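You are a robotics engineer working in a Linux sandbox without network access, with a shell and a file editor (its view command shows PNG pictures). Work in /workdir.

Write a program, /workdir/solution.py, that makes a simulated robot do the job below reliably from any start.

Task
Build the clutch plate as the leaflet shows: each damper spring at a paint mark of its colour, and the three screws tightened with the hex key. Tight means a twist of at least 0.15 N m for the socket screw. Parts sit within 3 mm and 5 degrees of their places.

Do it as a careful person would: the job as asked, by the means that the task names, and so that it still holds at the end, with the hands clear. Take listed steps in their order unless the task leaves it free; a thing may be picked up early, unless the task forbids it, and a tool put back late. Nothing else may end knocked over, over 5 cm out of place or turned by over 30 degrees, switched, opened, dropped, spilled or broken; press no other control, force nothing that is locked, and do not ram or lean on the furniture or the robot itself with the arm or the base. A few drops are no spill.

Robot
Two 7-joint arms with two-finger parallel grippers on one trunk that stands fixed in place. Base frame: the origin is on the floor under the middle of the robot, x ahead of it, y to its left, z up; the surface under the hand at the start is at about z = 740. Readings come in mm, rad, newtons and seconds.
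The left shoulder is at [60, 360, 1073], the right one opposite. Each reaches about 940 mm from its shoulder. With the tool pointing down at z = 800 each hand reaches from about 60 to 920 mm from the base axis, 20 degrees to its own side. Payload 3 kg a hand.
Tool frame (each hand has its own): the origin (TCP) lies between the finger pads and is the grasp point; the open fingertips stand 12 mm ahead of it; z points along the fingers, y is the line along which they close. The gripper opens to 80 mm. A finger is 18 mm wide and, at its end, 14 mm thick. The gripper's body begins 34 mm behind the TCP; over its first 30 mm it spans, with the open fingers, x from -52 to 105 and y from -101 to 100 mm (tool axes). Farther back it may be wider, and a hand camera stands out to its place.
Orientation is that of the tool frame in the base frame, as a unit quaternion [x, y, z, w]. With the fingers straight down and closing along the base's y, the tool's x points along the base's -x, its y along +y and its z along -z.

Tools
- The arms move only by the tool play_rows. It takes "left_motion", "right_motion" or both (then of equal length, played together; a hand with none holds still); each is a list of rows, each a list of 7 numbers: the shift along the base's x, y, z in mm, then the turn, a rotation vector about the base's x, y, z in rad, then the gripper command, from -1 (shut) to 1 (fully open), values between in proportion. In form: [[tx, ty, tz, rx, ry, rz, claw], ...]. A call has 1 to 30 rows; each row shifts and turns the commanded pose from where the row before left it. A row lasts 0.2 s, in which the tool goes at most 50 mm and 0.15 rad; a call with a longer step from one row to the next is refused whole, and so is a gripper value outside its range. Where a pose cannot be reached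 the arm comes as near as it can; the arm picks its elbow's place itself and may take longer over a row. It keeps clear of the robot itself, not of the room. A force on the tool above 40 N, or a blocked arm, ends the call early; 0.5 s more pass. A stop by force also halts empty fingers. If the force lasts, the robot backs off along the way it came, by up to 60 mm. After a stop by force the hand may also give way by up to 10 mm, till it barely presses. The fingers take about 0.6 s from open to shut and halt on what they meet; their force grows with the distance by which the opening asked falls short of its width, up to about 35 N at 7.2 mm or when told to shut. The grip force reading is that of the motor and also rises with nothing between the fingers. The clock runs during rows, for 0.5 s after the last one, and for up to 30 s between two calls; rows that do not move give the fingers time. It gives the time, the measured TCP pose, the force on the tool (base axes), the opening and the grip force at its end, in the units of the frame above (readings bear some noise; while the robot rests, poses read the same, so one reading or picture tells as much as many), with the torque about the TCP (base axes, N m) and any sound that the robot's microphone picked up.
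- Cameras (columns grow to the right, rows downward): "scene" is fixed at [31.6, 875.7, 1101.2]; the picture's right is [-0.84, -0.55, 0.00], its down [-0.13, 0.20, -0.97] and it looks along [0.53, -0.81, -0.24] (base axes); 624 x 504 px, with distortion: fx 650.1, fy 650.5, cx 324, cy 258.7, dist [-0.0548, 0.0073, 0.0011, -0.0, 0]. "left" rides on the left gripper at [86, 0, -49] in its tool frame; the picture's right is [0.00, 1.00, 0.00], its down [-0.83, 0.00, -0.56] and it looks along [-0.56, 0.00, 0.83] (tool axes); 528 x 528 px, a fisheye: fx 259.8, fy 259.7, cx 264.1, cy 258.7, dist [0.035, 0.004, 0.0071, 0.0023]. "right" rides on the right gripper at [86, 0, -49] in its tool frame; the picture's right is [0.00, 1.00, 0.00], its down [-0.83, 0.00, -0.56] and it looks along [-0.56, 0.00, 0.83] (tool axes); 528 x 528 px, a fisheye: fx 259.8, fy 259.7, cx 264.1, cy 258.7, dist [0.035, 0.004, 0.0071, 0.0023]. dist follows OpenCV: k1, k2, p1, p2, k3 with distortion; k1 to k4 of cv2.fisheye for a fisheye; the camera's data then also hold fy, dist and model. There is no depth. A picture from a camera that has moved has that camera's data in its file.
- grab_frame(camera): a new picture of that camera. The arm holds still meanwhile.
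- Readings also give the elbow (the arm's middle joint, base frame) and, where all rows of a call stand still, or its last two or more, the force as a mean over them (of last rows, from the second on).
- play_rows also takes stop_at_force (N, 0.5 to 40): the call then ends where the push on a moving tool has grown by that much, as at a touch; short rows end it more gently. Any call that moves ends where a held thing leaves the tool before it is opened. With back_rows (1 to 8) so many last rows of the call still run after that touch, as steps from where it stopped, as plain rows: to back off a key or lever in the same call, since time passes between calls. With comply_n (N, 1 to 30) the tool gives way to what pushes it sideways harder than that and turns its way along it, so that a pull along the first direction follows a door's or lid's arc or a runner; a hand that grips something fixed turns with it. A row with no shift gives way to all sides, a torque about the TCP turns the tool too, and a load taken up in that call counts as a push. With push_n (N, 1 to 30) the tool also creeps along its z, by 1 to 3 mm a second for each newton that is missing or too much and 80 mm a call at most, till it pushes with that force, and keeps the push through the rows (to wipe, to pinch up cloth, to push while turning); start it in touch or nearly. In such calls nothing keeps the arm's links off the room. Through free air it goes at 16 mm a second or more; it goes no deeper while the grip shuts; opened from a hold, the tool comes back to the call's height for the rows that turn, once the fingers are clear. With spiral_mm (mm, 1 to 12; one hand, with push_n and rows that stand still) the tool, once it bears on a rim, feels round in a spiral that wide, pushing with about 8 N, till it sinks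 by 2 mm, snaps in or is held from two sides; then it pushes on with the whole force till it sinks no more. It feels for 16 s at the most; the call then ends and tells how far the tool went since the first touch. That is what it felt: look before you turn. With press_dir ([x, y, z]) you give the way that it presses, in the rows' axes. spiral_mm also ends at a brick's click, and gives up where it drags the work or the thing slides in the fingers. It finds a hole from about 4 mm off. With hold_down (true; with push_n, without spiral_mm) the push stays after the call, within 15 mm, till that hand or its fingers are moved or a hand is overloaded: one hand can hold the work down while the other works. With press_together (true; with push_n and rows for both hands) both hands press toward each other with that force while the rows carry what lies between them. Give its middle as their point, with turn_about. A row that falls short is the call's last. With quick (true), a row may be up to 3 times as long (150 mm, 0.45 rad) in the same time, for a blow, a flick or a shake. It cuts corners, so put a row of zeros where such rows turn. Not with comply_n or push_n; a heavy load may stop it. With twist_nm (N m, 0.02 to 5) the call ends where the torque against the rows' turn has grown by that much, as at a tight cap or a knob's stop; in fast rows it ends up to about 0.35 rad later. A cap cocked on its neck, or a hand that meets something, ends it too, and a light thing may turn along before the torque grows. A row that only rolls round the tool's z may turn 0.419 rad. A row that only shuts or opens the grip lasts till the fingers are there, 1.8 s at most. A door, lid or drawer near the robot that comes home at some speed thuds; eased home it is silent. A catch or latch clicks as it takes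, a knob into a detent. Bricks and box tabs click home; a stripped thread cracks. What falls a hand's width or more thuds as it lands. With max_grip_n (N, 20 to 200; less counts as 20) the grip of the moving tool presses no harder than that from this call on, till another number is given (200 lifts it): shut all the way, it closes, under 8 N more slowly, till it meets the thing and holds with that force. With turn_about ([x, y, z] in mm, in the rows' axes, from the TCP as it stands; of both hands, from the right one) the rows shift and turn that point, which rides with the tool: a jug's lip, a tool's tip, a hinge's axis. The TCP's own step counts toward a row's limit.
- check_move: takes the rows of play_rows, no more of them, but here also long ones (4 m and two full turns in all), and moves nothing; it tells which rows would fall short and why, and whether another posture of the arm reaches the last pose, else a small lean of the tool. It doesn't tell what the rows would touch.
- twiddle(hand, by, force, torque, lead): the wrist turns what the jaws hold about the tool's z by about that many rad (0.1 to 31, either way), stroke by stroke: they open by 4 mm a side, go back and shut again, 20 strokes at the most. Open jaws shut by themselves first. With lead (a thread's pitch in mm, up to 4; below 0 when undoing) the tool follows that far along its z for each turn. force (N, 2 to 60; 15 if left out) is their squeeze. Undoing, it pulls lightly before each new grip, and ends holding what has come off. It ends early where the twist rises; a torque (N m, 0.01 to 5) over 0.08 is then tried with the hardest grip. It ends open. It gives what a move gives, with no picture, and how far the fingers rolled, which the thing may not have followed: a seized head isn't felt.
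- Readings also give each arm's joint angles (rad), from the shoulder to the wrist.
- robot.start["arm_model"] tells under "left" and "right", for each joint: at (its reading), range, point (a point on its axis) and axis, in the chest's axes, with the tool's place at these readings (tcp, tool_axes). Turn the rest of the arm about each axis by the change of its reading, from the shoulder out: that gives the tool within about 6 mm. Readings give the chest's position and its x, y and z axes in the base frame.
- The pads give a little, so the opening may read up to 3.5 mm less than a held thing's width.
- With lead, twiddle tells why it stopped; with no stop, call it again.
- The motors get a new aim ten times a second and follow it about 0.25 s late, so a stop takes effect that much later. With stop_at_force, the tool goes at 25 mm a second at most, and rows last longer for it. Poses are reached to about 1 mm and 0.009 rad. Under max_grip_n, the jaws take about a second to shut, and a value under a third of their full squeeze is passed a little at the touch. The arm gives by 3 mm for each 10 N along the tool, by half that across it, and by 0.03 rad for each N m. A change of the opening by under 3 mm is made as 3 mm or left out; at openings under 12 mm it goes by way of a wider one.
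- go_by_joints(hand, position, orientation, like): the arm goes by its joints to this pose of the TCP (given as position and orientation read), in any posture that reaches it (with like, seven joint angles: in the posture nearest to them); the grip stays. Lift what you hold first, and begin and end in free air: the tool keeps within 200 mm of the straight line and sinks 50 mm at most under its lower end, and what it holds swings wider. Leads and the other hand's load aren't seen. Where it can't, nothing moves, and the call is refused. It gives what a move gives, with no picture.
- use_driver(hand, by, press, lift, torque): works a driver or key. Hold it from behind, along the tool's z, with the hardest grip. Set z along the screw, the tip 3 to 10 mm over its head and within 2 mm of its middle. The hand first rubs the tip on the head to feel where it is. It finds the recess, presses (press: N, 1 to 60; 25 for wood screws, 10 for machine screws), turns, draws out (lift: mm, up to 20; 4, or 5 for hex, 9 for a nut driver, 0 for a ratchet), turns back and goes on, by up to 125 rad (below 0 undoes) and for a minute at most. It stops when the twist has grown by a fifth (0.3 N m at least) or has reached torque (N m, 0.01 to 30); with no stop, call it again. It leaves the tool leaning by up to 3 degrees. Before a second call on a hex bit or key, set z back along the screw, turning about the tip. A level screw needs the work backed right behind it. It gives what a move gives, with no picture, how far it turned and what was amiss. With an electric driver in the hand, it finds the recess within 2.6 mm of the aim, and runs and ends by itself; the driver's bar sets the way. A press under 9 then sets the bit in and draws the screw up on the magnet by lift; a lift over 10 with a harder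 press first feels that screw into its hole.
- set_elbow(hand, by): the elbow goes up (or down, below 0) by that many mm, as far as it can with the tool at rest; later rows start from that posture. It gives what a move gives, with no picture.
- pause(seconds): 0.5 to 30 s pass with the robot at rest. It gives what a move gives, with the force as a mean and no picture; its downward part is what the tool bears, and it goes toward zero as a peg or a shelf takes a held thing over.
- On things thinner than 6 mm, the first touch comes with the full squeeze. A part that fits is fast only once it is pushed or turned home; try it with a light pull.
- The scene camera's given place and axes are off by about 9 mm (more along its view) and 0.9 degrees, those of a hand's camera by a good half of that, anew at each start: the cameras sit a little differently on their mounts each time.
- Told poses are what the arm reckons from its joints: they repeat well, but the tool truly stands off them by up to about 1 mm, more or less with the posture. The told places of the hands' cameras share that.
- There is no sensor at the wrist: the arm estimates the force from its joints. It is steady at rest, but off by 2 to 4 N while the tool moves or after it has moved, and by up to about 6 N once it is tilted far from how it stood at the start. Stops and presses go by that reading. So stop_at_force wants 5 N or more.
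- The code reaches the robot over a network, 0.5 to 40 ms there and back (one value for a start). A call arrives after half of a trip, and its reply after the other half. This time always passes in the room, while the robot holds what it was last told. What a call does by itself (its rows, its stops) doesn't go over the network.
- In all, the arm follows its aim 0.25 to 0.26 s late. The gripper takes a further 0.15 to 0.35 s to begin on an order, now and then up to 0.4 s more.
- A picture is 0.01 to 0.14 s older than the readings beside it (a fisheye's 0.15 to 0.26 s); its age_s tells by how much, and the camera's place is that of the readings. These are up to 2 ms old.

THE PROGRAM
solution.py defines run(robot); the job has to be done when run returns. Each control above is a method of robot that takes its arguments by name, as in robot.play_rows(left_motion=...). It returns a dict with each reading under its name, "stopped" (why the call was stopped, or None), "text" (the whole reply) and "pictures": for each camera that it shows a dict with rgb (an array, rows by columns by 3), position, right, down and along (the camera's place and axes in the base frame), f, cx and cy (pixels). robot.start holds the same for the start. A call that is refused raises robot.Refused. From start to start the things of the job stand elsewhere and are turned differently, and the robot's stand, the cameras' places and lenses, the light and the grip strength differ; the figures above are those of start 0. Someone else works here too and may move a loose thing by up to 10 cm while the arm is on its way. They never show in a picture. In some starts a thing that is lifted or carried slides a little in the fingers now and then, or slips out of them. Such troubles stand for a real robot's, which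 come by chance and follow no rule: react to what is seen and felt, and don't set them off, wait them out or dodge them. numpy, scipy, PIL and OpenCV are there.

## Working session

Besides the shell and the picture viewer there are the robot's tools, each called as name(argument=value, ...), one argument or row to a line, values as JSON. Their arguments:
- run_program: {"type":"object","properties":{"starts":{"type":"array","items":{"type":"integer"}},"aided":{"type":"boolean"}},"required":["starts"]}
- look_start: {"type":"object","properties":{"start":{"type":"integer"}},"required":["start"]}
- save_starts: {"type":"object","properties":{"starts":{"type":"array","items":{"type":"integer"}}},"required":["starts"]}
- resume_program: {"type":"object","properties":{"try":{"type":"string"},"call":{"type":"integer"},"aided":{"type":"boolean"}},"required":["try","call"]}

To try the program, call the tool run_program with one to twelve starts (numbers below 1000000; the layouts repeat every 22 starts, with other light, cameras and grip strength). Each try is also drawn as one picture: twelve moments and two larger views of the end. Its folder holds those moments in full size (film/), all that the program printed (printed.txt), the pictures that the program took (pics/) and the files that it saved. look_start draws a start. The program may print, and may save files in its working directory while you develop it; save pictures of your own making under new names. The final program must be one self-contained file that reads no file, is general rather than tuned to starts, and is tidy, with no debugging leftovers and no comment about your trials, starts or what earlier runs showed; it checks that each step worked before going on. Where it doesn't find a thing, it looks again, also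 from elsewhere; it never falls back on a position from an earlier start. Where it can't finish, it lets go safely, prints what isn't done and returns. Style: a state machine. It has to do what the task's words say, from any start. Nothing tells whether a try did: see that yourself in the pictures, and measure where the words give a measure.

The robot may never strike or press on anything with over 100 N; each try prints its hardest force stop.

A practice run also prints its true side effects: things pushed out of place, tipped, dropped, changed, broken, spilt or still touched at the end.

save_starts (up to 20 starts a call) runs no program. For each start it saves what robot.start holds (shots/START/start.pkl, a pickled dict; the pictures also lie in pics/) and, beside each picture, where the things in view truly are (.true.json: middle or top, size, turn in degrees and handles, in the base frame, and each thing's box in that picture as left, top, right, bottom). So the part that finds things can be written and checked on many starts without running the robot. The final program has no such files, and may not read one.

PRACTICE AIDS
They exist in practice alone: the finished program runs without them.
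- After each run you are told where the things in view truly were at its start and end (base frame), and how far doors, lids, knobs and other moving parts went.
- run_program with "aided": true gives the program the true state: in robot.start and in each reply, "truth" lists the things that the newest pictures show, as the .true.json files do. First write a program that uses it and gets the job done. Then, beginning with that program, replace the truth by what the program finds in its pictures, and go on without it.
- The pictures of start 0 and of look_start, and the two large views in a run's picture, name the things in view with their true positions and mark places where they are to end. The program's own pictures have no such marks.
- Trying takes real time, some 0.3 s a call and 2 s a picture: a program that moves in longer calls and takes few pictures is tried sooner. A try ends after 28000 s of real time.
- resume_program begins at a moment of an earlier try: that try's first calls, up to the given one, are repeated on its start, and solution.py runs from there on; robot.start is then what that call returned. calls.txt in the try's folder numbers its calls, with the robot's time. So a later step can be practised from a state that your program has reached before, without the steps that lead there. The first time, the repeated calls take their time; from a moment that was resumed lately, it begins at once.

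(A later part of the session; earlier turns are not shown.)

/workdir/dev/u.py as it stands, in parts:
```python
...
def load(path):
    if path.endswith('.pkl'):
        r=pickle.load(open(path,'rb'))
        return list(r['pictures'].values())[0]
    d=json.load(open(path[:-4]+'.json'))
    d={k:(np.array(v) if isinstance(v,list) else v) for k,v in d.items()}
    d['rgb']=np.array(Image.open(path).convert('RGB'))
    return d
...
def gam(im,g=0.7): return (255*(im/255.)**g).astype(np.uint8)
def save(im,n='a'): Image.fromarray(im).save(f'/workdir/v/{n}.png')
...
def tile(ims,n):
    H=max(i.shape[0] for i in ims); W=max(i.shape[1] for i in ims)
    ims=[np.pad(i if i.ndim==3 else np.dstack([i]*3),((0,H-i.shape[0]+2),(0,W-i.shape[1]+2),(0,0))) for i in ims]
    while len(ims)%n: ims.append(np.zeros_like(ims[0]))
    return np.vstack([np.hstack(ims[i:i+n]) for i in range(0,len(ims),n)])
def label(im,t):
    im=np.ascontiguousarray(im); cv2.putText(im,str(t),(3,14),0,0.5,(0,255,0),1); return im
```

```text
truly, at the start (base frame, mm): splined hub middle [757.0, 182.0, 768.0], turned -90.0 degrees; damper cover middle [783.0, -423.0, 759.0], turned 99.0 degrees; friction washer middle [623.0, -270.0, 761.0], turned -90.0 degrees; friction washer middle [623.0, -420.0, 761.0], turned -90.0 degrees; blue preload ring middle [623.0, -345.0, 761.0], turned -90.0 degrees; red damper spring middle [708.0, 404.0, 750.0], turned -1.0 degrees; yellow damper spring middle [590.0, 294.0, 762.0], turned -129.0 degrees; red damper spring middle [633.0, 187.0, 762.0], turned -90.0 degrees; yellow damper spring middle [571.0, 187.0, 762.0], turned -90.0 degrees; red damper spring middle [633.0, 119.0, 762.0], turned -90.0 degrees; yellow damper spring middle [571.0, 119.0, 762.0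], turned -90.0 degrees; socket screw middle [526.0, -259.0, 758.0], turned -15.0 degrees; socket screw middle [555.0, -308.0, 763.0], turned -90.0 degrees; socket screw middle [555.0, -356.0, 763.0], turned -90.0 degrees; long hex key middle [553.0, -430.0, 810.0], turned -90.0 degrees; lined clutch disc middle [697.0, -80.0, 788.0], turned -90.0 degrees
truly, at the end (base frame, mm): splined hub middle [757.0, 182.0, 768.0], turned -90.0 degrees; damper cover middle [783.0, -423.0, 759.0], turned 99.0 degrees; friction washer middle [623.0, -270.0, 761.0], turned -90.0 degrees; friction washer middle [623.0, -420.0, 761.0], turned -90.0 degrees; blue preload ring middle [623.0, -345.0, 761.0], turned -90.0 degrees; red damper spring middle [708.0, 404.0, 750.0], turned -1.0 degrees; yellow damper spring middle [590.0, 294.0, 762.0], turned -129.0 degrees; red damper spring middle [633.0, 187.0, 762.0], turned -90.0 degrees; yellow damper spring middle [571.0, 187.0, 762.0], turned -90.0 degrees; red damper spring middle [633.0, 119.0, 762.0], turned -90.0 degrees; yellow damper spring middle [571.0, 119.0, 762.0], turned -90.0 degrees; socket screw middle [526.0, -259.0, 758.0], turned -15.0 degrees; socket screw middle [555.0, -308.0, 763.0], turned -90.0 degrees; socket screw middle [555.0, -356.0, 763.0], turned -90.0 degrees; lined clutch disc middle [697.0, -80.0, 788.0], turned -90.0 degrees; clutch job board middle [685.0, -80.0, 761.0], turned -90.0 degrees
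wall clock 1798453967.1904655
right [ 653. -340.  984.] like [ 0.06  0.23 -0.03  2.01  0.01  0.91  0.03] got [ 0.04  0.23 -0.01  2.    0.    0.91  0.03] [212.0, -354.0, 1362.2] 1.3 None
left [ 692. -121.  904.] like [ 0.65  1.06  0.    0.84 -0.    1.24 -1.05] got [ 0.64  1.06  0.03  0.84 -0.03  1.24 -1.04] [312.9, 171.1, 1156.9] 4.1 None
left [708. -83. 879.] like [ 0.6   1.02  0.    0.97 -0.    1.15  0.3 ] got [ 0.6   1.02  0.01  0.97 -0.01  1.15  0.31] [318.1, 184.0, 1168.1] 7.0 None
left [716. -43. 904.] like [ 0.55  0.91  0.    1.11 -0.    1.12  1.65] got [ 0.56  0.91 -0.02  1.11  0.01  1.13  1.65] [313.9, 201.0, 1202.0] 9.9 None
left [693. 240. 984.] like [ 0.22  0.37 -0.04  1.79  0.02  0.98  0.18] got [ 0.19  0.37 -0.01  1.79  0.    0.98  0.18] [249.0, 323.9, 1336.9] 12.9 None
right [ 716. -117.  904.] like [ 0.36  0.64 -0.01  1.58  0.01  0.92  1.45] got [ 0.39  0.64 -0.04  1.57  0.02  0.93  1.44] [298.0, -266.0, 1276.0] 15.9 None
right [708. -77. 879.] like [ 0.43  0.7  -0.02  1.54  0.02  0.9   0.1 ] got [ 0.42  0.7  -0.02  1.54  0.02  0.9   0.1 ] [304.0, -251.0, 1260.8] 18.8 None
right [692. -39. 904.] like [ 0.46  0.67  0.02  1.53 -0.01  0.94 -1.22] got [ 0.43  0.67  0.05  1.52 -0.04  0.95 -1.21] [295.9, -246.9, 1268.9] 21.6 None
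wall clock 1798454017.2215512

start 7: the program ran to its end; ended at 24 s after 16 calls; force stops 0; side effects: none; picture: runs/011_start7/film.png
truly, at the start (base frame, mm): splined hub middle [609.0, 405.0, 768.0], turned -93.0 degrees; damper cover middle [610.0, -269.0, 759.0], turned 94.0 degrees; friction washer middle [423.0, -120.0, 761.0], turned -90.0 degrees; friction washer middle [423.0, -270.0, 761.0], turned -90.0 degrees; blue preload ring middle [423.0, -195.0, 761.0], turned -90.0 degrees; red damper spring middle [460.0, 437.0, 762.0], turned -126.0 degrees; yellow damper spring middle [339.0, 389.0, 762.0], turned -31.0 degrees; red damper spring middle [500.0, 288.0, 762.0], turned -54.0 degrees; yellow damper spring middle [326.0, 316.0, 762.0], turned 159.0 degrees; red damper spring middle [433.0, 269.0, 762.0], turned -90.0 degrees; yellow damper spring middle [371.0, 269.0, 762.0], turned -90.0 degrees; socket screw middle [318.0, -88.0, 750.0], turned 166.0 degrees; socket screw middle [355.0, -158.0, 763.0], turned -90.0 degrees; socket screw middle [300.0, -251.0, 746.0], turned 59.0 degrees; lined clutch disc middle [497.0, 70.0, 788.0], turned -90.0 degrees; clutch job board middle [485.0, 70.0, 761.0], turned -90.0 degrees
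truly, at the end (base frame, mm): splined hub middle [609.0, 405.0, 768.0], turned -93.0 degrees; damper cover middle [610.0, -269.0, 759.0], turned 94.0 degrees; friction washer middle [423.0, -120.0, 761.0], turned -90.0 degrees; friction washer middle [423.0, -270.0, 761.0], turned -90.0 degrees; blue preload ring middle [423.0, -195.0, 761.0], turned -90.0 degrees; red damper spring middle [460.0, 437.0, 762.0], turned -126.0 degrees; yellow damper spring middle [339.0, 389.0, 762.0], turned -31.0 degrees; red damper spring middle [500.0, 288.0, 762.0], turned -54.0 degrees; yellow damper spring middle [326.0, 316.0, 762.0], turned 159.0 degrees; red damper spring middle [433.0, 269.0, 762.0], turned -90.0 degrees; yellow damper spring middle [371.0, 269.0, 762.0], turned -90.0 degrees; socket screw middle [318.0, -88.0, 750.0], turned 166.0 degrees; socket screw middle [355.0, -158.0, 763.0], turned -90.0 degrees; socket screw middle [300.0, -251.0, 746.0], turned 59.0 degrees; lined clutch disc middle [497.0, 70.0, 788.0], turned -90.0 degrees; clutch job board middle [485.0, 70.0, 761.0], turned -90.0 degrees
wall clock 1798453935.0382028
right [ 453. -190.  984.] like [ 0.28 -0.23  0.13  2.57  0.04  0.8   0.38] got [ 0.27 -0.23  0.14  2.57  0.04  0.8   0.38] [64.0, -346.8, 1399.0] 2.0 None
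left [492.  29. 904.] like [ 0.66  0.23 -0.01  2.24  0.    0.67 -1.05] got [ 0.62  0.23  0.03  2.24 -0.01  0.66 -1.04] [182.9, 269.1, 1361.9] 5.0 None
left [508.  67. 879.] like [ 0.59  0.26 -0.01  2.28  0.    0.6   0.28] got [ 0.62  0.27 -0.04  2.28  0.02  0.6   0.26] [194.1, 268.1, 1356.0] 8.6 None
left [516. 107. 904.] like [ 0.54  0.18 -0.03  2.32  0.01  0.64  1.6 ] got [ 0.6   0.18 -0.09  2.32  0.03  0.64  1.59] [177.1, 288.8, 1369.1] 11.4 None
left [493. 390. 984.] like [-0.09 -0.22  0.02  2.56  0.01  0.8  -0.07] got [-0.04 -0.22 -0.03  2.56 -0.    0.8  -0.06] [73.0, 363.0, 1399.0] 14.7 None
right [516.  33. 904.] like [ 0.74  0.38 -0.03  2.02  0.02  0.75  1.8 ] got [0.7  0.37 0.01 2.02 0.   0.74 1.81] [206.0, -235.0, 1336.9] 18.4 None
right [508.  73. 879.] like [ 0.75  0.47  0.02  1.94 -0.01  0.73  0.48] got [ 0.74  0.47  0.04  1.94 -0.02  0.73  0.48] [218.9, -213.1, 1317.0] 21.2 None
right [492. 111. 904.] like [ 0.83  0.47 -0.    1.87  0.    0.81 -0.87] got [ 0.82  0.47  0.01  1.87 -0.    0.81 -0.87] [206.8, -200.9, 1317.0] 24.0 None
wall clock 1798453989.6337278

start 8: the program ran to its end; ended at 22 s after 16 calls; force stops 0; side effects: none; picture: runs/011_start8/film.png
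truly, at the start (base frame, mm): splined hub middle [557.0, 282.0, 768.0], turned -90.0 degrees; damper cover middle [582.0, -335.0, 759.0], turned 75.0 degrees; friction washer middle [423.0, -170.0, 761.0], turned -90.0 degrees; friction washer middle [423.0, -320.0, 761.0], turned -90.0 degrees; blue preload ring middle [423.0, -245.0, 761.0], turned -90.0 degrees; red damper spring middle [502.0, 412.0, 762.0], turned -171.0 degrees; yellow damper spring middle [372.0, 400.0, 762.0], turned -121.0 degrees; red damper spring middle [401.0, 337.0, 762.0], turned 29.0 degrees; yellow damper spring middle [333.0, 335.0, 762.0], turned -105.0 degrees; red damper spring middle [431.0, 248.0, 762.0], turned 96.0 degrees; yellow damper spring middle [328.0, 266.0, 762.0], turned -97.0 degrees; socket screw middle [320.0, -79.0, 750.0], turned -117.0 degrees; socket screw middle [355.0, -208.0, 763.0], turned -90.0 degrees; socket screw middle [355.0, -256.0, 763.0], turned -90.0 degrees; lined clutch disc middle [497.0, 20.0, 788.0], turned -90.0 degrees; clutch plate leaflet middle [797.0, 1.0, 873.0], turned -87.0 degrees
truly, at the end (base frame, mm): splined hub middle [557.0, 282.0, 768.0], turned -90.0 degrees; damper cover middle [582.0, -335.0, 759.0], turned 75.0 degrees; friction washer middle [423.0, -170.0, 761.0], turned -90.0 degrees; red damper spring middle [502.0, 412.0, 762.0], turned -171.0 degrees; yellow damper spring middle [372.0, 400.0, 762.0], turned -121.0 degrees; red damper spring middle [401.0, 337.0, 762.0], turned 29.0 degrees; yellow damper spring middle [333.0, 335.0, 762.0], turned -105.0 degrees; red damper spring middle [431.0, 248.0, 762.0], turned 96.0 degrees; yellow damper spring middle [328.0, 266.0, 762.0], turned -97.0 degrees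; socket screw middle [320.0, -79.0, 750.0], turned -117.0 degrees; socket screw middle [355.0, -208.0, 763.0], turned -90.0 degrees; socket screw middle [355.0, -256.0, 763.0], turned -90.0 degrees; lined clutch disc middle [497.0, 20.0, 788.0], turned -90.0 degrees; clutch job board middle [485.0, 20.0, 761.0], turned -90.0 degrees; clutch plate leaflet middle [797.0, 1.0, 873.0], turned -87.0 degrees; long hex key middle [353.0, -330.0, 810.0], turned -90.0 degrees
wall clock 1798453934.4108953
right [ 453. -240.  984.] like [ 0.31 -0.29 -0.02  2.63 -0.01  0.8   0.3 ] got [ 0.28 -0.28  0.01  2.62  0.    0.8   0.29] [49.9, -362.1, 1398.8] 2.0 None
left [492. -21. 904.] like [ 0.71  0.31  0.01  2.12 -0.01  0.71 -0.97] got [ 0.68  0.31  0.04  2.13 -0.02  0.7  -0.96] [193.9, 248.1, 1348.9] 4.5 None
left [508.  17. 879.] like [ 0.66  0.33 -0.01  2.17  0.    0.64  0.35] got [ 0.66  0.33 -0.01  2.17  0.    0.64  0.35] [202.9, 249.0, 1345.0] 7.3 None
left [516.  57. 904.] like [ 0.63  0.24 -0.04  2.23  0.01  0.67  1.68] got [ 0.62  0.24 -0.04  2.22  0.01  0.68  1.68] [187.9, 271.1, 1360.2] 10.1 None
left [493. 340. 984.] like [ 0.07 -0.22 -0.03  2.56 -0.01  0.8   0.05] got [ 0.08 -0.22 -0.03  2.56 -0.    0.8   0.05] [72.9, 361.7, 1399.0] 13.4 None
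right [516. -17. 904.] like [ 0.71  0.3  -0.06  2.14  0.03  0.7   1.73] got [ 0.68  0.3  -0.04  2.14  0.02  0.7   1.74] [195.2, -254.0, 1351.2] 16.3 None
right [508.  23. 879.] like [ 0.72  0.39 -0.02  2.08  0.01  0.68  0.4 ] got [ 0.71  0.39 -0.    2.07  0.01  0.68  0.4 ] [208.9, -232.0, 1334.2] 19.2 None
right [492.  61. 904.] like [ 0.76  0.38  0.01  2.02 -0.01  0.75 -0.92] got [ 0.74  0.38  0.04  2.02 -0.02  0.75 -0.92] [201.0, -227.9, 1336.1] 22.0 None
wall clock 1798453984.8789456

start 9: the program ran to its end; ended at 22 s after 16 calls; force stops 0; side effects: none; picture: runs/011_start9/film.png
truly, at the start (base frame, mm): splined hub middle [577.0, 271.0, 768.0], turned -170.0 degrees; damper cover middle [584.0, -434.0, 759.0], turned -91.0 degrees; friction washer middle [423.0, -270.0, 761.0], turned -90.0 degrees; friction washer middle [423.0, -420.0, 761.0], turned -90.0 degrees; blue preload ring middle [423.0, -345.0, 761.0], turned -90.0 degrees; red damper spring middle [433.0, 255.0, 762.0], turned -90.0 degrees; yellow damper spring middle [401.0, 307.0, 762.0], turned 156.0 degrees; red damper spring middle [433.0, 187.0, 762.0], turned -90.0 degrees; yellow damper spring middle [344.0, 200.0, 762.0], turned -129.0 degrees; red damper spring middle [496.0, 120.0, 762.0], turned 80.0 degrees; yellow damper spring middle [371.0, 119.0, 762.0], turned -90.0 degrees; socket screw middle [303.0, -282.0, 746.0], turned -148.0 degrees; socket screw middle [355.0, -308.0, 763.0], turned -90.0 degrees; socket screw middle [298.0, -336.0, 746.0], turned 23.0 degrees; lined clutch disc middle [497.0, -80.0, 788.0], turned -90.0 degrees; clutch plate leaflet middle [784.0, -71.0, 873.0], turned -91.0 degrees
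truly, at the end (base frame, mm): splined hub middle [577.0, 271.0, 768.0], turned -170.0 degrees; damper cover middle [584.0, -434.0, 759.0], turned -91.0 degrees; friction washer middle [423.0, -270.0, 761.0], turned -90.0 degrees; friction washer middle [423.0, -420.0, 761.0], turned -90.0 degrees; blue preload ring middle [423.0, -345.0, 761.0], turned -90.0 degrees; red damper spring middle [433.0, 255.0, 762.0], turned -90.0 degrees; yellow damper spring middle [401.0, 307.0, 762.0], turned 156.0 degrees; red damper spring middle [433.0, 187.0, 762.0], turned -90.0 degrees; yellow damper spring middle [344.0, 200.0, 762.0], turned -129.0 degrees; red damper spring middle [496.0, 120.0, 762.0], turned 80.0 degrees; yellow damper spring middle [371.0, 119.0, 762.0], turned -90.0 degrees; socket screw middle [303.0, -282.0, 746.0], turned -148.0 degrees; socket screw middle [355.0, -308.0, 763.0], turned -90.0 degrees; socket screw middle [298.0, -336.0, 746.0], turned 23.0 degrees; lined clutch disc middle [497.0, -80.0, 788.0], turned -90.0 degrees; clutch job board middle [485.0, -80.0, 761.0], turned -90.0 degrees
wall clock 1798453970.340691
right [ 453. -340.  984.] like [ 0.05 -0.34 -0.    2.68 -0.    0.8   0.05] got [ 0.08 -0.34 -0.04  2.68 -0.02  0.8   0.06] [32.1, -365.1, 1397.9] 1.8 None
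left [ 492. -121.  904.] like [ 0.87  0.49 -0.03  1.83  0.02  0.82 -0.87] got [ 0.84  0.49 -0.    1.83  0.    0.82 -0.86] [208.0, 194.9, 1313.0] 4.4 None
left [508. -83. 879.] like [ 0.79  0.49 -0.01  1.91  0.01  0.74  0.48] got [ 0.78  0.49  0.    1.91 -0.    0.74  0.48] [217.1, 204.9, 1314.0] 7.3 None
left [516. -43. 904.] like [ 0.78  0.39 -0.06  1.99  0.03  0.76  1.8 ] got [ 0.82  0.39 -0.1   1.99  0.05  0.76  1.79] [201.1, 222.1, 1333.2] 10.3 None
left [493. 240. 984.] like [ 0.31 -0.17 -0.04  2.51 -0.01  0.8   0.28] got [ 0.33 -0.17 -0.06  2.51 -0.01  0.81  0.28] [88.0, 356.1, 1398.0] 13.4 None
right [ 516. -117.  904.] like [ 0.56  0.17 -0.07  2.34  0.02  0.64  1.58] got [ 0.55  0.17 -0.05  2.34  0.01  0.64  1.58] [177.0, -294.0, 1371.2] 16.5 None
right [508. -77. 879.] like [ 0.6   0.25 -0.04  2.3   0.02  0.59  0.25] got [ 0.57  0.25 -0.    2.29 -0.    0.6   0.27] [193.9, -275.0, 1358.1] 19.3 None
right [492. -39. 904.] like [ 0.69  0.22 -0.05  2.26  0.02  0.66 -1.07] got [ 0.68  0.22 -0.04  2.26  0.01  0.66 -1.07] [178.0, -269.1, 1363.9] 22.1 None
wall clock 1798454019.3669877

start 10: the program ran to its end; ended at 21 s after 16 calls; force stops 0; side effects: none; picture: runs/011_start10/film.png
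truly, at the start (base frame, mm): splined hub middle [557.0, 182.0, 768.0], turned -90.0 degrees; damper cover middle [610.0, -410.0, 759.0], turned -77.0 degrees; friction washer middle [423.0, -270.0, 761.0], turned -90.0 degrees; friction washer middle [423.0, -420.0, 761.0], turned -90.0 degrees; blue preload ring middle [423.0, -345.0, 761.0], turned -90.0 degrees; red damper spring middle [514.0, 292.0, 762.0], turned 72.0 degrees; yellow damper spring middle [405.0, 319.0, 762.0], turned 164.0 degrees; red damper spring middle [427.0, 214.0, 762.0], turned 159.0 degrees; yellow damper spring middle [371.0, 187.0, 762.0], turned -90.0 degrees; red damper spring middle [433.0, 119.0, 762.0], turned -90.0 degrees; yellow damper spring middle [371.0, 119.0, 762.0], turned -90.0 degrees; socket screw middle [314.0, -208.0, 750.0], turned 135.0 degrees; socket screw middle [316.0, -267.0, 746.0], turned -177.0 degrees; socket screw middle [355.0, -356.0, 763.0], turned -90.0 degrees; long hex key middle [353.0, -430.0, 810.0], turned -90.0 degrees; lined clutch disc middle [497.0, -80.0, 788.0], turned -90.0 degrees
truly, at the end (base frame, mm): splined hub middle [557.0, 182.0, 768.0], turned -90.0 degrees; damper cover middle [610.0, -410.0, 759.0], turned -77.0 degrees; friction washer middle [423.0, -270.0, 761.0], turned -90.0 degrees; red damper spring middle [514.0, 292.0, 762.0], turned 72.0 degrees; yellow damper spring middle [405.0, 319.0, 762.0], turned 164.0 degrees; red damper spring middle [427.0, 214.0, 762.0], turned 159.0 degrees; yellow damper spring middle [371.0, 187.0, 762.0], turned -90.0 degrees; red damper spring middle [433.0, 119.0, 762.0], turned -90.0 degrees; yellow damper spring middle [371.0, 119.0, 762.0], turned -90.0 degrees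; socket screw middle [314.0, -208.0, 750.0], turned 135.0 degrees; socket screw middle [316.0, -267.0, 746.0], turned -177.0 degrees; lined clutch disc middle [497.0, -80.0, 788.0], turned -90.0 degrees; clutch job board middle [485.0, -80.0, 761.0], turned -90.0 degrees; clutch plate leaflet middle [790.0, 14.0, 873.0], turned -83.0 degrees
wall clock 1798453968.7839713
right [ 453. -340.  984.] like [ 0.05 -0.34 -0.    2.68 -0.    0.8   0.05] got [ 0.05 -0.34  0.    2.68  0.    0.8   0.05] [32.1, -361.0, 1398.1] 1.0 None
left [ 492. -121.  904.] like [ 0.86  0.49 -0.03  1.83  0.02  0.82 -0.87] got [ 0.84  0.49 -0.01  1.84  0.    0.82 -0.87] [206.9, 195.0, 1313.1] 3.5 None
left [508. -83. 879.] like [ 0.79  0.49 -0.01  1.91  0.    0.74  0.48] got [ 0.78  0.49  0.    1.91 -0.    0.74  0.49] [217.1, 204.0, 1312.9] 6.4 None
left [516. -43. 904.] like [ 0.78  0.39 -0.06  1.99  0.03  0.76  1.8 ] got [ 0.81  0.39 -0.09  1.99  0.05  0.76  1.79] [201.0, 221.8, 1333.0] 9.2 None
left [493. 240. 984.] like [ 0.31 -0.17 -0.04  2.51 -0.01  0.8   0.28] got [ 0.31 -0.17 -0.04  2.51 -0.01  0.8   0.28] [86.8, 355.0, 1398.0] 12.3 None
right [ 516. -117.  904.] like [ 0.56  0.17 -0.07  2.34  0.02  0.64  1.58] got [ 0.54  0.17 -0.05  2.34  0.02  0.64  1.58] [178.0, -294.0, 1371.2] 15.3 None
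right [508. -77. 879.] like [ 0.6   0.25 -0.04  2.3   0.02  0.59  0.25] got [ 0.57  0.25 -0.    2.3   0.    0.59  0.26] [193.9, -275.1, 1359.1] 18.1 None
right [492. -39. 904.] like [ 0.69  0.22 -0.05  2.26  0.02  0.66 -1.07] got [ 0.62  0.22  0.02  2.26 -0.01  0.66 -1.05] [180.1, -271.9, 1364.1] 21.0 None
wall clock 1798454016.333441

start 11: the program ran to its end; ended at 24 s after 16 calls; force stops 0; side effects: none; picture: runs/011_start11/film.png
truly, at the start (base frame, mm): splined hub middle [703.0, 352.0, 768.0], turned -150.0 degrees; damper cover middle [688.0, -323.0, 759.0], turned 2.0 degrees; friction washer middle [523.0, -170.0, 761.0], turned -90.0 degrees; friction washer middle [523.0, -320.0, 761.0], turned -90.0 degrees; blue preload ring middle [523.0, -245.0, 761.0], turned -90.0 degrees; red damper spring middle [533.0, 355.0, 762.0], turned -90.0 degrees; yellow damper spring middle [468.0, 397.0, 762.0], turned -91.0 degrees; red damper spring middle [533.0, 287.0, 762.0], turned -90.0 degrees; yellow damper spring middle [454.0, 312.0, 762.0], turned 159.0 degrees; red damper spring middle [533.0, 219.0, 762.0], turned -90.0 degrees; yellow damper spring middle [471.0, 219.0, 762.0], turned -90.0 degrees; socket screw middle [417.0, -187.0, 746.0], turned -41.0 degrees; socket screw middle [467.0, -221.0, 758.0], turned 111.0 degrees; socket screw middle [455.0, -256.0, 763.0], turned -90.0 degrees; long hex key middle [453.0, -330.0, 810.0], turned -90.0 degrees; lined clutch disc middle [597.0, 20.0, 788.0], turned -90.0 degrees
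truly, at the end (base frame, mm): splined hub middle [703.0, 352.0, 768.0], turned -150.0 degrees; damper cover middle [688.0, -323.0, 759.0], turned 2.0 degrees; friction washer middle [523.0, -170.0, 761.0], turned -90.0 degrees; friction washer middle [523.0, -320.0, 761.0], turned -90.0 degrees; blue preload ring middle [523.0, -245.0, 761.0], turned -90.0 degrees; red damper spring middle [533.0, 355.0, 762.0], turned -90.0 degrees; yellow damper spring middle [468.0, 397.0, 762.0], turned -91.0 degrees; red damper spring middle [533.0, 287.0, 762.0], turned -90.0 degrees; yellow damper spring middle [454.0, 312.0, 762.0], turned 159.0 degrees; red damper spring middle [533.0, 219.0, 762.0], turned -90.0 degrees; yellow damper spring middle [471.0, 219.0, 762.0], turned -90.0 degrees; socket screw middle [417.0, -187.0, 746.0], turned -41.0 degrees; socket screw middle [467.0, -221.0, 758.0], turned 111.0 degrees; socket screw middle [455.0, -256.0, 763.0], turned -90.0 degrees; lined clutch disc middle [597.0, 20.0, 788.0], turned -90.0 degrees; clutch job board middle [585.0, 20.0, 761.0], turned -90.0 degrees
wall clock 1798453901.2586958
right [ 553. -240.  984.] like [-0.8  -0.01  1.04  2.32  0.02  0.83  0.23] got [ 0.18 -0.01  0.05  2.32  0.    0.83  0.24] [138.1, -340.9, 1390.0] 2.4 None
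left [592. -21. 904.] like [ 0.61  0.51  0.01  1.8  -0.01  0.83 -1.07] got [ 0.59  0.51  0.04  1.8  -0.03  0.83 -1.06] [246.9, 232.0, 1308.0] 5.5 None
left [608.  17. 879.] like [ 0.58  0.53 -0.02  1.84  0.01  0.77  0.25] got [ 0.57  0.53 -0.02  1.84  0.01  0.77  0.25] [254.9, 235.0, 1304.0] 9.1 None
left [616.  57. 904.] like [ 0.5   0.45  0.01  1.89 -0.    0.8   1.6 ] got [ 0.5   0.46 -0.    1.89  0.    0.8   1.6 ] [247.1, 258.0, 1320.9] 11.9 None
left [593. 340. 984.] like [ 0.2   0.06 -0.17  2.23  0.01  0.85  0.03] got [ 0.14  0.06 -0.11  2.23  0.01  0.85  0.04] [163.0, 353.9, 1383.1] 15.1 None
right [616. -17. 904.] like [ 0.56  0.51 -0.    1.8   0.    0.83  1.65] got [ 0.56  0.51 -0.01  1.8   0.01  0.83  1.65] [250.9, -241.1, 1309.0] 18.0 None
right [608.  23. 879.] like [ 0.63  0.59 -0.02  1.74  0.01  0.81  0.3 ] got [ 0.61  0.59  0.    1.74 -0.    0.82  0.31] [261.0, -219.9, 1289.0] 20.9 None
right [592.  61. 904.] like [ 0.65  0.58  0.02  1.69 -0.01  0.88 -1.02] got [ 0.62  0.58  0.05  1.68 -0.04  0.88 -1.01] [254.1, -215.0, 1291.9] 23.7 None
wall clock 1798453956.4927592

start 13: the program ran to its end; ended at 23 s after 16 calls; force stops 0; side effects: none; picture: runs/011_start13/film.png
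truly, at the start (base frame, mm): splined hub middle [507.0, 182.0, 768.0], turned -90.0 degrees; damper cover middle [507.0, -338.0, 759.0], turned -90.0 degrees; friction washer middle [373.0, -270.0, 761.0], turned -90.0 degrees; friction washer middle [373.0, -420.0, 761.0], turned -90.0 degrees; blue preload ring middle [373.0, -345.0, 761.0], turned -90.0 degrees; red damper spring middle [497.0, 297.0, 762.0], turned -162.0 degrees; yellow damper spring middle [335.0, 299.0, 762.0], turned -153.0 degrees; red damper spring middle [393.0, 231.0, 762.0], turned -16.0 degrees; yellow damper spring middle [321.0, 187.0, 762.0], turned -90.0 degrees; red damper spring middle [383.0, 119.0, 762.0], turned -90.0 degrees; yellow damper spring middle [321.0, 119.0, 762.0], turned -90.0 degrees; socket screw middle [266.0, -245.0, 747.0], turned 81.0 degrees; socket screw middle [264.0, -322.0, 746.0], turned -173.0 degrees; socket screw middle [305.0, -356.0, 763.0], turned -90.0 degrees; long hex key middle [303.0, -430.0, 810.0], turned -90.0 degrees; lined clutch disc middle [447.0, -80.0, 788.0], turned -90.0 degrees
truly, at the end (base frame, mm): splined hub middle [507.0, 182.0, 768.0], turned -90.0 degrees; damper cover middle [507.0, -338.0, 759.0], turned -90.0 degrees; friction washer middle [373.0, -270.0, 761.0], turned -90.0 degrees; red damper spring middle [497.0, 297.0, 762.0], turned -162.0 degrees; yellow damper spring middle [335.0, 299.0, 762.0], turned -153.0 degrees; red damper spring middle [393.0, 231.0, 762.0], turned -16.0 degrees; yellow damper spring middle [321.0, 187.0, 762.0], turned -90.0 degrees; red damper spring middle [383.0, 119.0, 762.0], turned -90.0 degrees; yellow damper spring middle [321.0, 119.0, 762.0], turned -90.0 degrees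; socket screw middle [266.0, -245.0, 747.0], turned 81.0 degrees; socket screw middle [264.0, -322.0, 746.0], turned -173.0 degrees; socket screw middle [305.0, -356.0, 763.0], turned -90.0 degrees; lined clutch disc middle [447.0, -80.0, 788.0], turned -90.0 degrees; clutch job board middle [435.0, -80.0, 761.0], turned -90.0 degrees; clutch plate leaflet middle [751.0, 3.0, 873.0], turned -83.0 degrees
wall clock 1798453901.2678006
right [ 403. -340.  984.] like [ 0.05 -0.52  0.01  2.83  0.01  0.83  0.05] got [ 0.05 -0.52  0.01  2.83  0.    0.83  0.06] [-24.1, -363.0, 1388.9] 1.6 None
left [ 442. -121.  904.] like [ 0.89  0.41  0.01  1.97 -0.    0.77 -0.8 ] got [ 0.86  0.41  0.04  1.97 -0.03  0.77 -0.78] [188.2, 205.0, 1330.1] 4.3 None
left [458. -83. 879.] like [ 0.81  0.41  0.03  2.05 -0.02  0.69  0.55] got [ 0.81  0.4   0.03  2.05 -0.02  0.68  0.56] [196.1, 212.9, 1331.1] 7.2 None
left [466. -43. 904.] like [ 0.88  0.3  -0.1   2.14  0.04  0.71  1.85] got [ 0.91  0.3  -0.13  2.14  0.05  0.7   1.85] [174.0, 230.0, 1350.1] 10.1 None
left [443. 240. 984.] like [ 0.3  -0.32  0.01  2.66  0.    0.8   0.3 ] got [ 0.3  -0.32  0.01  2.66  0.    0.8   0.3 ] [40.9, 364.8, 1399.0] 13.3 None
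right [ 466. -117.  904.] like [ 0.4   0.06  0.14  2.49 -0.02  0.59  1.65] got [ 0.32  0.06  0.22  2.49 -0.03  0.59  1.66] [150.0, -311.0, 1383.2] 16.5 None
right [458. -77. 879.] like [ 0.58  0.16  0.04  2.44 -0.01  0.54  0.33] got [ 0.53  0.16  0.09  2.44 -0.03  0.55  0.34] [168.9, -288.0, 1372.1] 19.4 None
right [442. -39. 904.] like [ 0.68  0.12  0.02  2.4  -0.    0.62 -1.  ] got [ 0.65  0.12  0.04  2.4  -0.01  0.61 -1.  ] [153.9, -284.1, 1376.2] 22.3 None
wall clock 1798453953.347067

start 14: the program ran to its end; ended at 22 s after 16 calls; force stops 0; side effects: none; picture: runs/011_start14/film.png
truly, at the start (base frame, mm): splined hub middle [607.0, 232.0, 768.0], turned -90.0 degrees; damper cover middle [621.0, -354.0, 759.0], turned -167.0 degrees; friction washer middle [473.0, -220.0, 761.0], turned -90.0 degrees; friction washer middle [473.0, -370.0, 761.0], turned -90.0 degrees; blue preload ring middle [473.0, -295.0, 761.0], turned -90.0 degrees; red damper spring middle [466.0, 354.0, 762.0], turned 154.0 degrees; yellow damper spring middle [412.0, 366.0, 762.0], turned 22.0 degrees; red damper spring middle [444.0, 264.0, 762.0], turned 173.0 degrees; yellow damper spring middle [385.0, 215.0, 762.0], turned 172.0 degrees; red damper spring middle [483.0, 169.0, 762.0], turned -90.0 degrees; yellow damper spring middle [421.0, 169.0, 762.0], turned -90.0 degrees; socket screw middle [405.0, -210.0, 763.0], turned -90.0 degrees; socket screw middle [405.0, -258.0, 763.0], turned -90.0 degrees; socket screw middle [368.0, -321.0, 750.0], turned -162.0 degrees; lined clutch disc middle [547.0, -30.0, 788.0], turned -90.0 degrees; long hex key middle [403.0, -380.0, 810.0], turned -90.0 degrees
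truly, at the end (base frame, mm): splined hub middle [607.0, 232.0, 768.0], turned -90.0 degrees; damper cover middle [621.0, -354.0, 759.0], turned -167.0 degrees; friction washer middle [473.0, -220.0, 761.0], turned -90.0 degrees; friction washer middle [473.0, -370.0, 761.0], turned -90.0 degrees; blue preload ring middle [473.0, -295.0, 761.0], turned -90.0 degrees; red damper spring middle [466.0, 354.0, 762.0], turned 154.0 degrees; yellow damper spring middle [412.0, 366.0, 762.0], turned 22.0 degrees; red damper spring middle [444.0, 264.0, 762.0], turned 173.0 degrees; yellow damper spring middle [385.0, 215.0, 762.0], turned 172.0 degrees; red damper spring middle [483.0, 169.0, 762.0], turned -90.0 degrees; yellow damper spring middle [421.0, 169.0, 762.0], turned -90.0 degrees; socket screw middle [405.0, -210.0, 763.0], turned -90.0 degrees; socket screw middle [405.0, -258.0, 763.0], turned -90.0 degrees; socket screw middle [368.0, -321.0, 750.0], turned -162.0 degrees; lined clutch disc middle [547.0, -30.0, 788.0], turned -90.0 degrees; clutch job board middle [535.0, -30.0, 761.0], turned -90.0 degrees
wall clock 1798453934.9720666
right [ 503. -290.  984.] like [ 0.13 -0.17  0.03  2.51  0.01  0.8   0.15] got [ 0.2  -0.18 -0.04  2.51 -0.01  0.8   0.16] [87.0, -358.0, 1398.9] 1.3 None
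left [542. -71. 904.] like [ 0.73  0.49 -0.01  1.83  0.    0.82 -0.97] got [ 0.71  0.49  0.02  1.83 -0.01  0.82 -0.96] [226.9, 214.1, 1313.1] 3.9 None
left [558. -33. 879.] like [ 0.65  0.5   0.02  1.89 -0.01  0.75  0.38] got [ 0.65  0.5   0.02  1.89 -0.01  0.75  0.38] [236.9, 222.9, 1310.8] 6.7 None
left [566.   7. 904.] like [ 0.63  0.41 -0.02  1.96  0.01  0.77  1.7 ] got [ 0.66  0.41 -0.05  1.96  0.03  0.77  1.69] [222.9, 239.9, 1329.0] 9.5 None
left [543. 290. 984.] like [ 0.28 -0.06 -0.14  2.38 -0.01  0.82  0.15] got [ 0.28 -0.06 -0.14  2.39 -0.01  0.81  0.15] [122.0, 354.2, 1393.0] 12.6 None
right [566. -67. 904.] like [ 0.52  0.33  0.    2.09 -0.    0.72  1.63] got [ 0.52  0.33  0.    2.08 -0.    0.73  1.63] [216.9, -269.2, 1345.0] 15.6 None
right [558. -27. 879.] like [ 0.56  0.41  0.03  2.04 -0.02  0.69  0.3 ] got [ 0.55  0.41  0.04  2.04 -0.03  0.68  0.3 ] [231.1, -252.0, 1329.9] 18.6 None
right [542.  11. 904.] like [ 0.67  0.39 -0.01  2.    0.01  0.76 -1.05] got [ 0.63  0.39  0.02  2.   -0.01  0.76 -1.04] [217.1, -242.1, 1333.9] 21.4 None
wall clock 1798453984.820607

start 19: the program ran to its end; ended at 22 s after 16 calls; force stops 0; side effects: none; picture: runs/011_start19/film.png
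truly, at the start (base frame, mm): splined hub middle [643.0, 363.0, 768.0], turned 130.0 degrees; damper cover middle [622.0, -327.0, 759.0], turned -172.0 degrees; friction washer middle [473.0, -170.0, 761.0], turned -90.0 degrees; friction washer middle [473.0, -320.0, 761.0], turned -90.0 degrees; blue preload ring middle [473.0, -245.0, 761.0], turned -90.0 degrees; red damper spring middle [469.0, 433.0, 757.0], turned 86.0 degrees; yellow damper spring middle [377.0, 435.0, 750.0], turned 27.0 degrees; red damper spring middle [493.0, 321.0, 762.0], turned -172.0 degrees; yellow damper spring middle [378.0, 324.0, 762.0], turned 95.0 degrees; red damper spring middle [483.0, 219.0, 762.0], turned -90.0 degrees; yellow damper spring middle [385.0, 261.0, 762.0], turned 89.0 degrees; socket screw middle [405.0, -160.0, 763.0], turned -90.0 degrees; socket screw middle [367.0, -207.0, 750.0], turned 161.0 degrees; socket screw middle [405.0, -256.0, 763.0], turned -90.0 degrees; lined clutch disc middle [547.0, 20.0, 788.0], turned -90.0 degrees; long hex key middle [403.0, -330.0, 810.0], turned -90.0 degrees
truly, at the end (base frame, mm): splined hub middle [643.0, 363.0, 768.0], turned 130.0 degrees; damper cover middle [622.0, -327.0, 759.0], turned -172.0 degrees; friction washer middle [473.0, -170.0, 761.0], turned -90.0 degrees; friction washer middle [473.0, -320.0, 761.0], turned -90.0 degrees; blue preload ring middle [473.0, -245.0, 761.0], turned -90.0 degrees; red damper spring middle [469.0, 433.0, 757.0], turned 86.0 degrees; yellow damper spring middle [377.0, 435.0, 750.0], turned 27.0 degrees; red damper spring middle [493.0, 321.0, 762.0], turned -172.0 degrees; yellow damper spring middle [378.0, 324.0, 762.0], turned 95.0 degrees; red damper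 spring middle [483.0, 219.0, 762.0], turned -90.0 degrees; yellow damper spring middle [385.0, 261.0, 762.0], turned 89.0 degrees; socket screw middle [405.0, -160.0, 763.0], turned -90.0 degrees; socket screw middle [405.0, -256.0, 763.0], turned -90.0 degrees; lined clutch disc middle [547.0, 20.0, 788.0], turned -90.0 degrees; clutch job board middle [535.0, 20.0, 761.0], turned -90.0 degrees; clutch plate leaflet middle [860.0, -17.0, 873.0], turned -86.0 degrees
wall clock 1798453901.2701614
right [ 503. -240.  984.] like [ 0.18 -0.14  0.08  2.48  0.02  0.81  0.25] got [ 0.25 -0.14  0.01  2.48  0.    0.8   0.26] [94.9, -350.1, 1398.1] 1.8 None
left [542. -21. 904.] like [ 0.65  0.41  0.02  1.97 -0.01  0.77 -1.02] got [ 0.63  0.41  0.04  1.97 -0.02  0.76 -1.02] [220.2, 238.9, 1331.0] 4.2 None
left [558.  17. 879.] like [ 0.61  0.43 -0.    2.01  0.    0.7   0.3 ] got [ 0.62  0.43 -0.02  2.02  0.01  0.7   0.3 ] [228.0, 241.9, 1327.0] 7.0 None
left [566.  57. 904.] like [ 0.58  0.35 -0.04  2.07  0.02  0.73  1.63] got [ 0.6   0.34 -0.06  2.07  0.03  0.72  1.62] [215.0, 261.0, 1342.9] 9.8 None
left [543. 340. 984.] like [ 0.18 -0.07 -0.14  2.4  -0.01  0.82  0.05] got [ 0.22 -0.08 -0.18  2.4  -0.02  0.82  0.06] [119.0, 362.0, 1393.9] 13.0 None
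right [566. -17. 904.] like [ 0.65  0.4  -0.05  1.98  0.03  0.76  1.68] got [ 0.63  0.4  -0.03  1.98  0.02  0.76  1.68] [223.0, -244.9, 1331.9] 15.9 None
right [558.  23. 879.] like [ 0.67  0.48 -0.01  1.92  0.01  0.74  0.35] got [ 0.65  0.48  0.    1.92 -0.01  0.74  0.37] [235.0, -226.0, 1313.9] 18.7 None
right [542.  61. 904.] like [ 0.7   0.47  0.02  1.86 -0.01  0.81 -0.97] got [ 0.67  0.47  0.05  1.86 -0.04  0.81 -0.96] [228.0, -221.0, 1316.9] 21.5 None
wall clock 1798453953.8524227
```

```bash
cd /workdir/runs; grep "wall clock" */printed.txt
```

```text
011_start1/printed.txt:wall clock 1798453931.4474435
011_start1/printed.txt:wall clock 1798453980.6382473
011_start10/printed.txt:wall clock 1798453968.7839713
011_start10/printed.txt:wall clock 1798454016.333441
011_start11/printed.txt:wall clock 1798453901.2586958
011_start11/printed.txt:wall clock 1798453956.4927592
011_start13/printed.txt:wall clock 1798453901.2678006
011_start13/printed.txt:wall clock 1798453953.347067
011_start14/printed.txt:wall clock 1798453934.9720666
011_start14/printed.txt:wall clock 1798453984.820607
011_start19/printed.txt:wall clock 1798453901.2701614
011_start19/printed.txt:wall clock 1798453953.8524227
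011_start2/printed.txt:wall clock 1798453901.2667418
011_start2/printed.txt:wall clock 1798453954.3112018
011_start5/printed.txt:wall clock 1798453970.7574816
011_start5/printed.txt:wall clock 1798454016.5497046
011_start6/printed.txt:wall clock 1798453967.1904655
011_start6/printed.txt:wall clock 1798454017.2215512
011_start7/printed.txt:wall clock 1798453935.0382028
011_start7/printed.txt:wall clock 1798453989.6337278
011_start8/printed.txt:wall clock 1798453934.4108953
011_start8/printed.txt:wall clock 1798453984.8789456
011_start9/printed.txt:wall clock 1798453970.340691
011_start9/printed.txt:wall clock 1798454019.3669877
```

```bash
cd /workdir
cd dev; cat > t6.py <<'E'
from u import *
K=[1,2,5,6,7,8,9,10,11,13,14,19]
ims=[label(load(f'../runs/011_start{k}/right_survey.pkl')['rgb'][:330,60:470].copy(),k) for k in K]
save(tile(ims,4))
ims=[label(load(f'../runs/011_start{k}/left_cal1.pkl')['rgb'][:380,60:470].copy(),k) for k in K]
save(tile(ims,4),'b')
E
python t6.py
```

```text
(no output)
```

View /workdir/v/a.png

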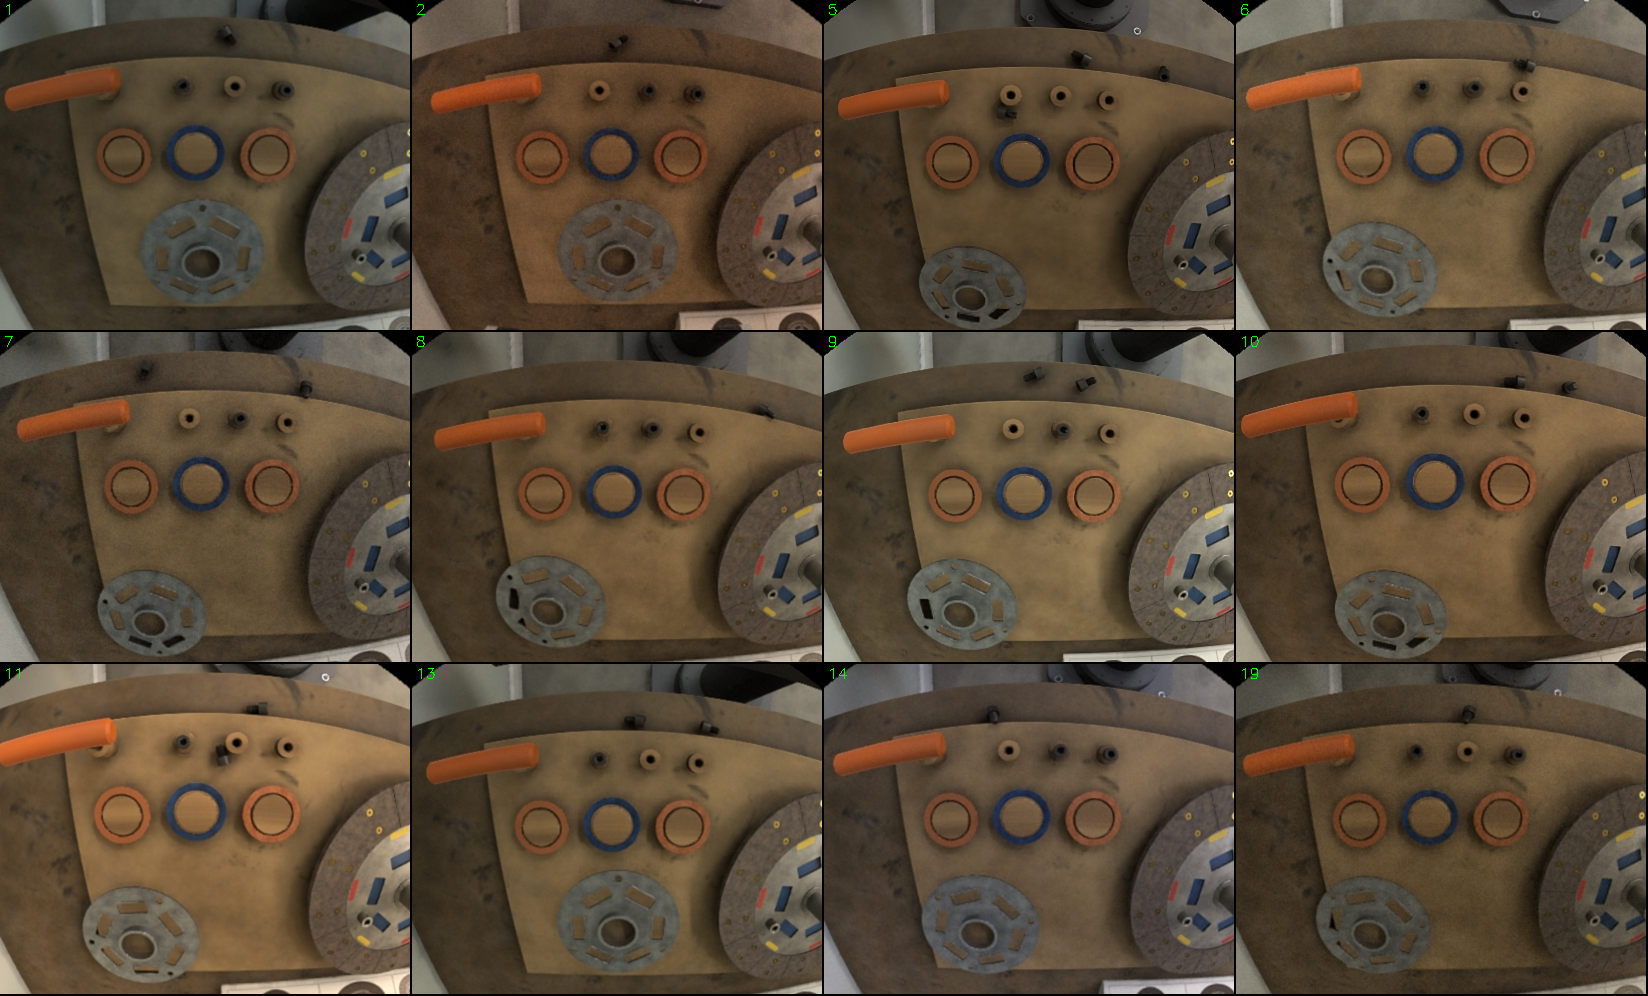

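View /workdir/v/b.png

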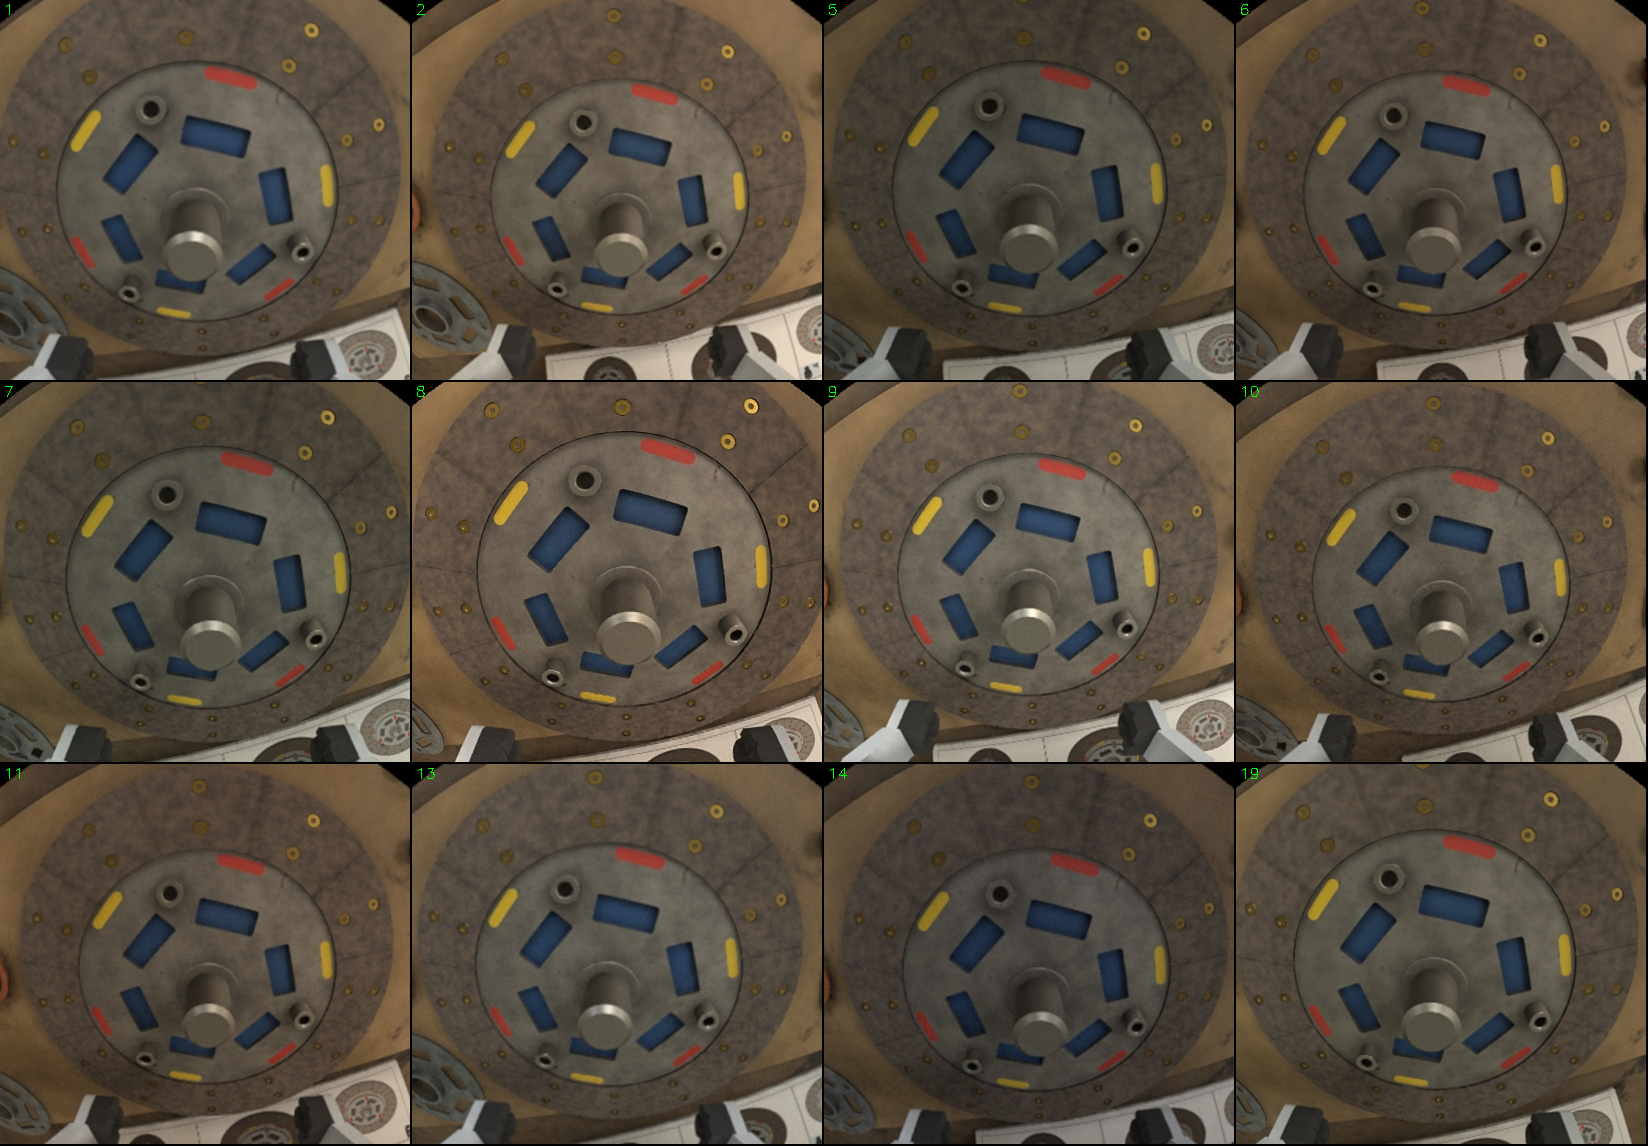

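```bash
cd /workdir/dev; cat > t7.py <<'E'
from u import *
ims=[]
for n in ['006/w0','006/w2','006/w3','006/w4','007/h0','007/h2','007/h3','007/h5','007/s30','007/s32','007/s33','007/s34','007/c0','007/c3','007/c5','007/b3']:
    r=pickle.load(open(f'../runs/{n[:3]}_start0/{n[4:]}.pkl','rb')); h=list(r['pictures'])[0]; p=r['pictures'][h]
    print(n,r['state'][h+'_position'],r['state'][h+'_width'])
    ims.append(label(gam(p['rgb'][60:470,60:470].copy(),.8),n))
save(tile(ims,4))
E
python t7.py
```

```text
006/w0 [472.5, -121.1, 785.3] 70.0
006/w2 [472.4, -120.7, 855.1] 57.1
006/w3 [546.3, 70.4, 797.8] 57.1
006/w4 [546.3, 70.0, 789.8] 57.1
007/h0 [576.7, 283.7, 799.9] 60.0
007/h2 [545.5, 69.8, 854.8] 43.0
007/h3 [545.5, 70.5, 822.4] 43.0
007/h5 [545.6, 70.0, 875.1] 60.0
007/s30 [419.7, 269.2, 785.0] 33.7
007/s32 [500.7, 44.1, 809.1] 18.5
007/s33 [500.6, 43.7, 800.4] 18.5
007/s34 [500.7, 44.3, 850.0] 24.7
007/c0 [610.2, -266.7, 850.1] 70.2
007/c3 [545.8, 69.5, 835.3] 51.9
007/c5 [546.2, 69.6, 875.1] 69.9
007/b3 [546.1, 69.5, 826.0] 57.1
```

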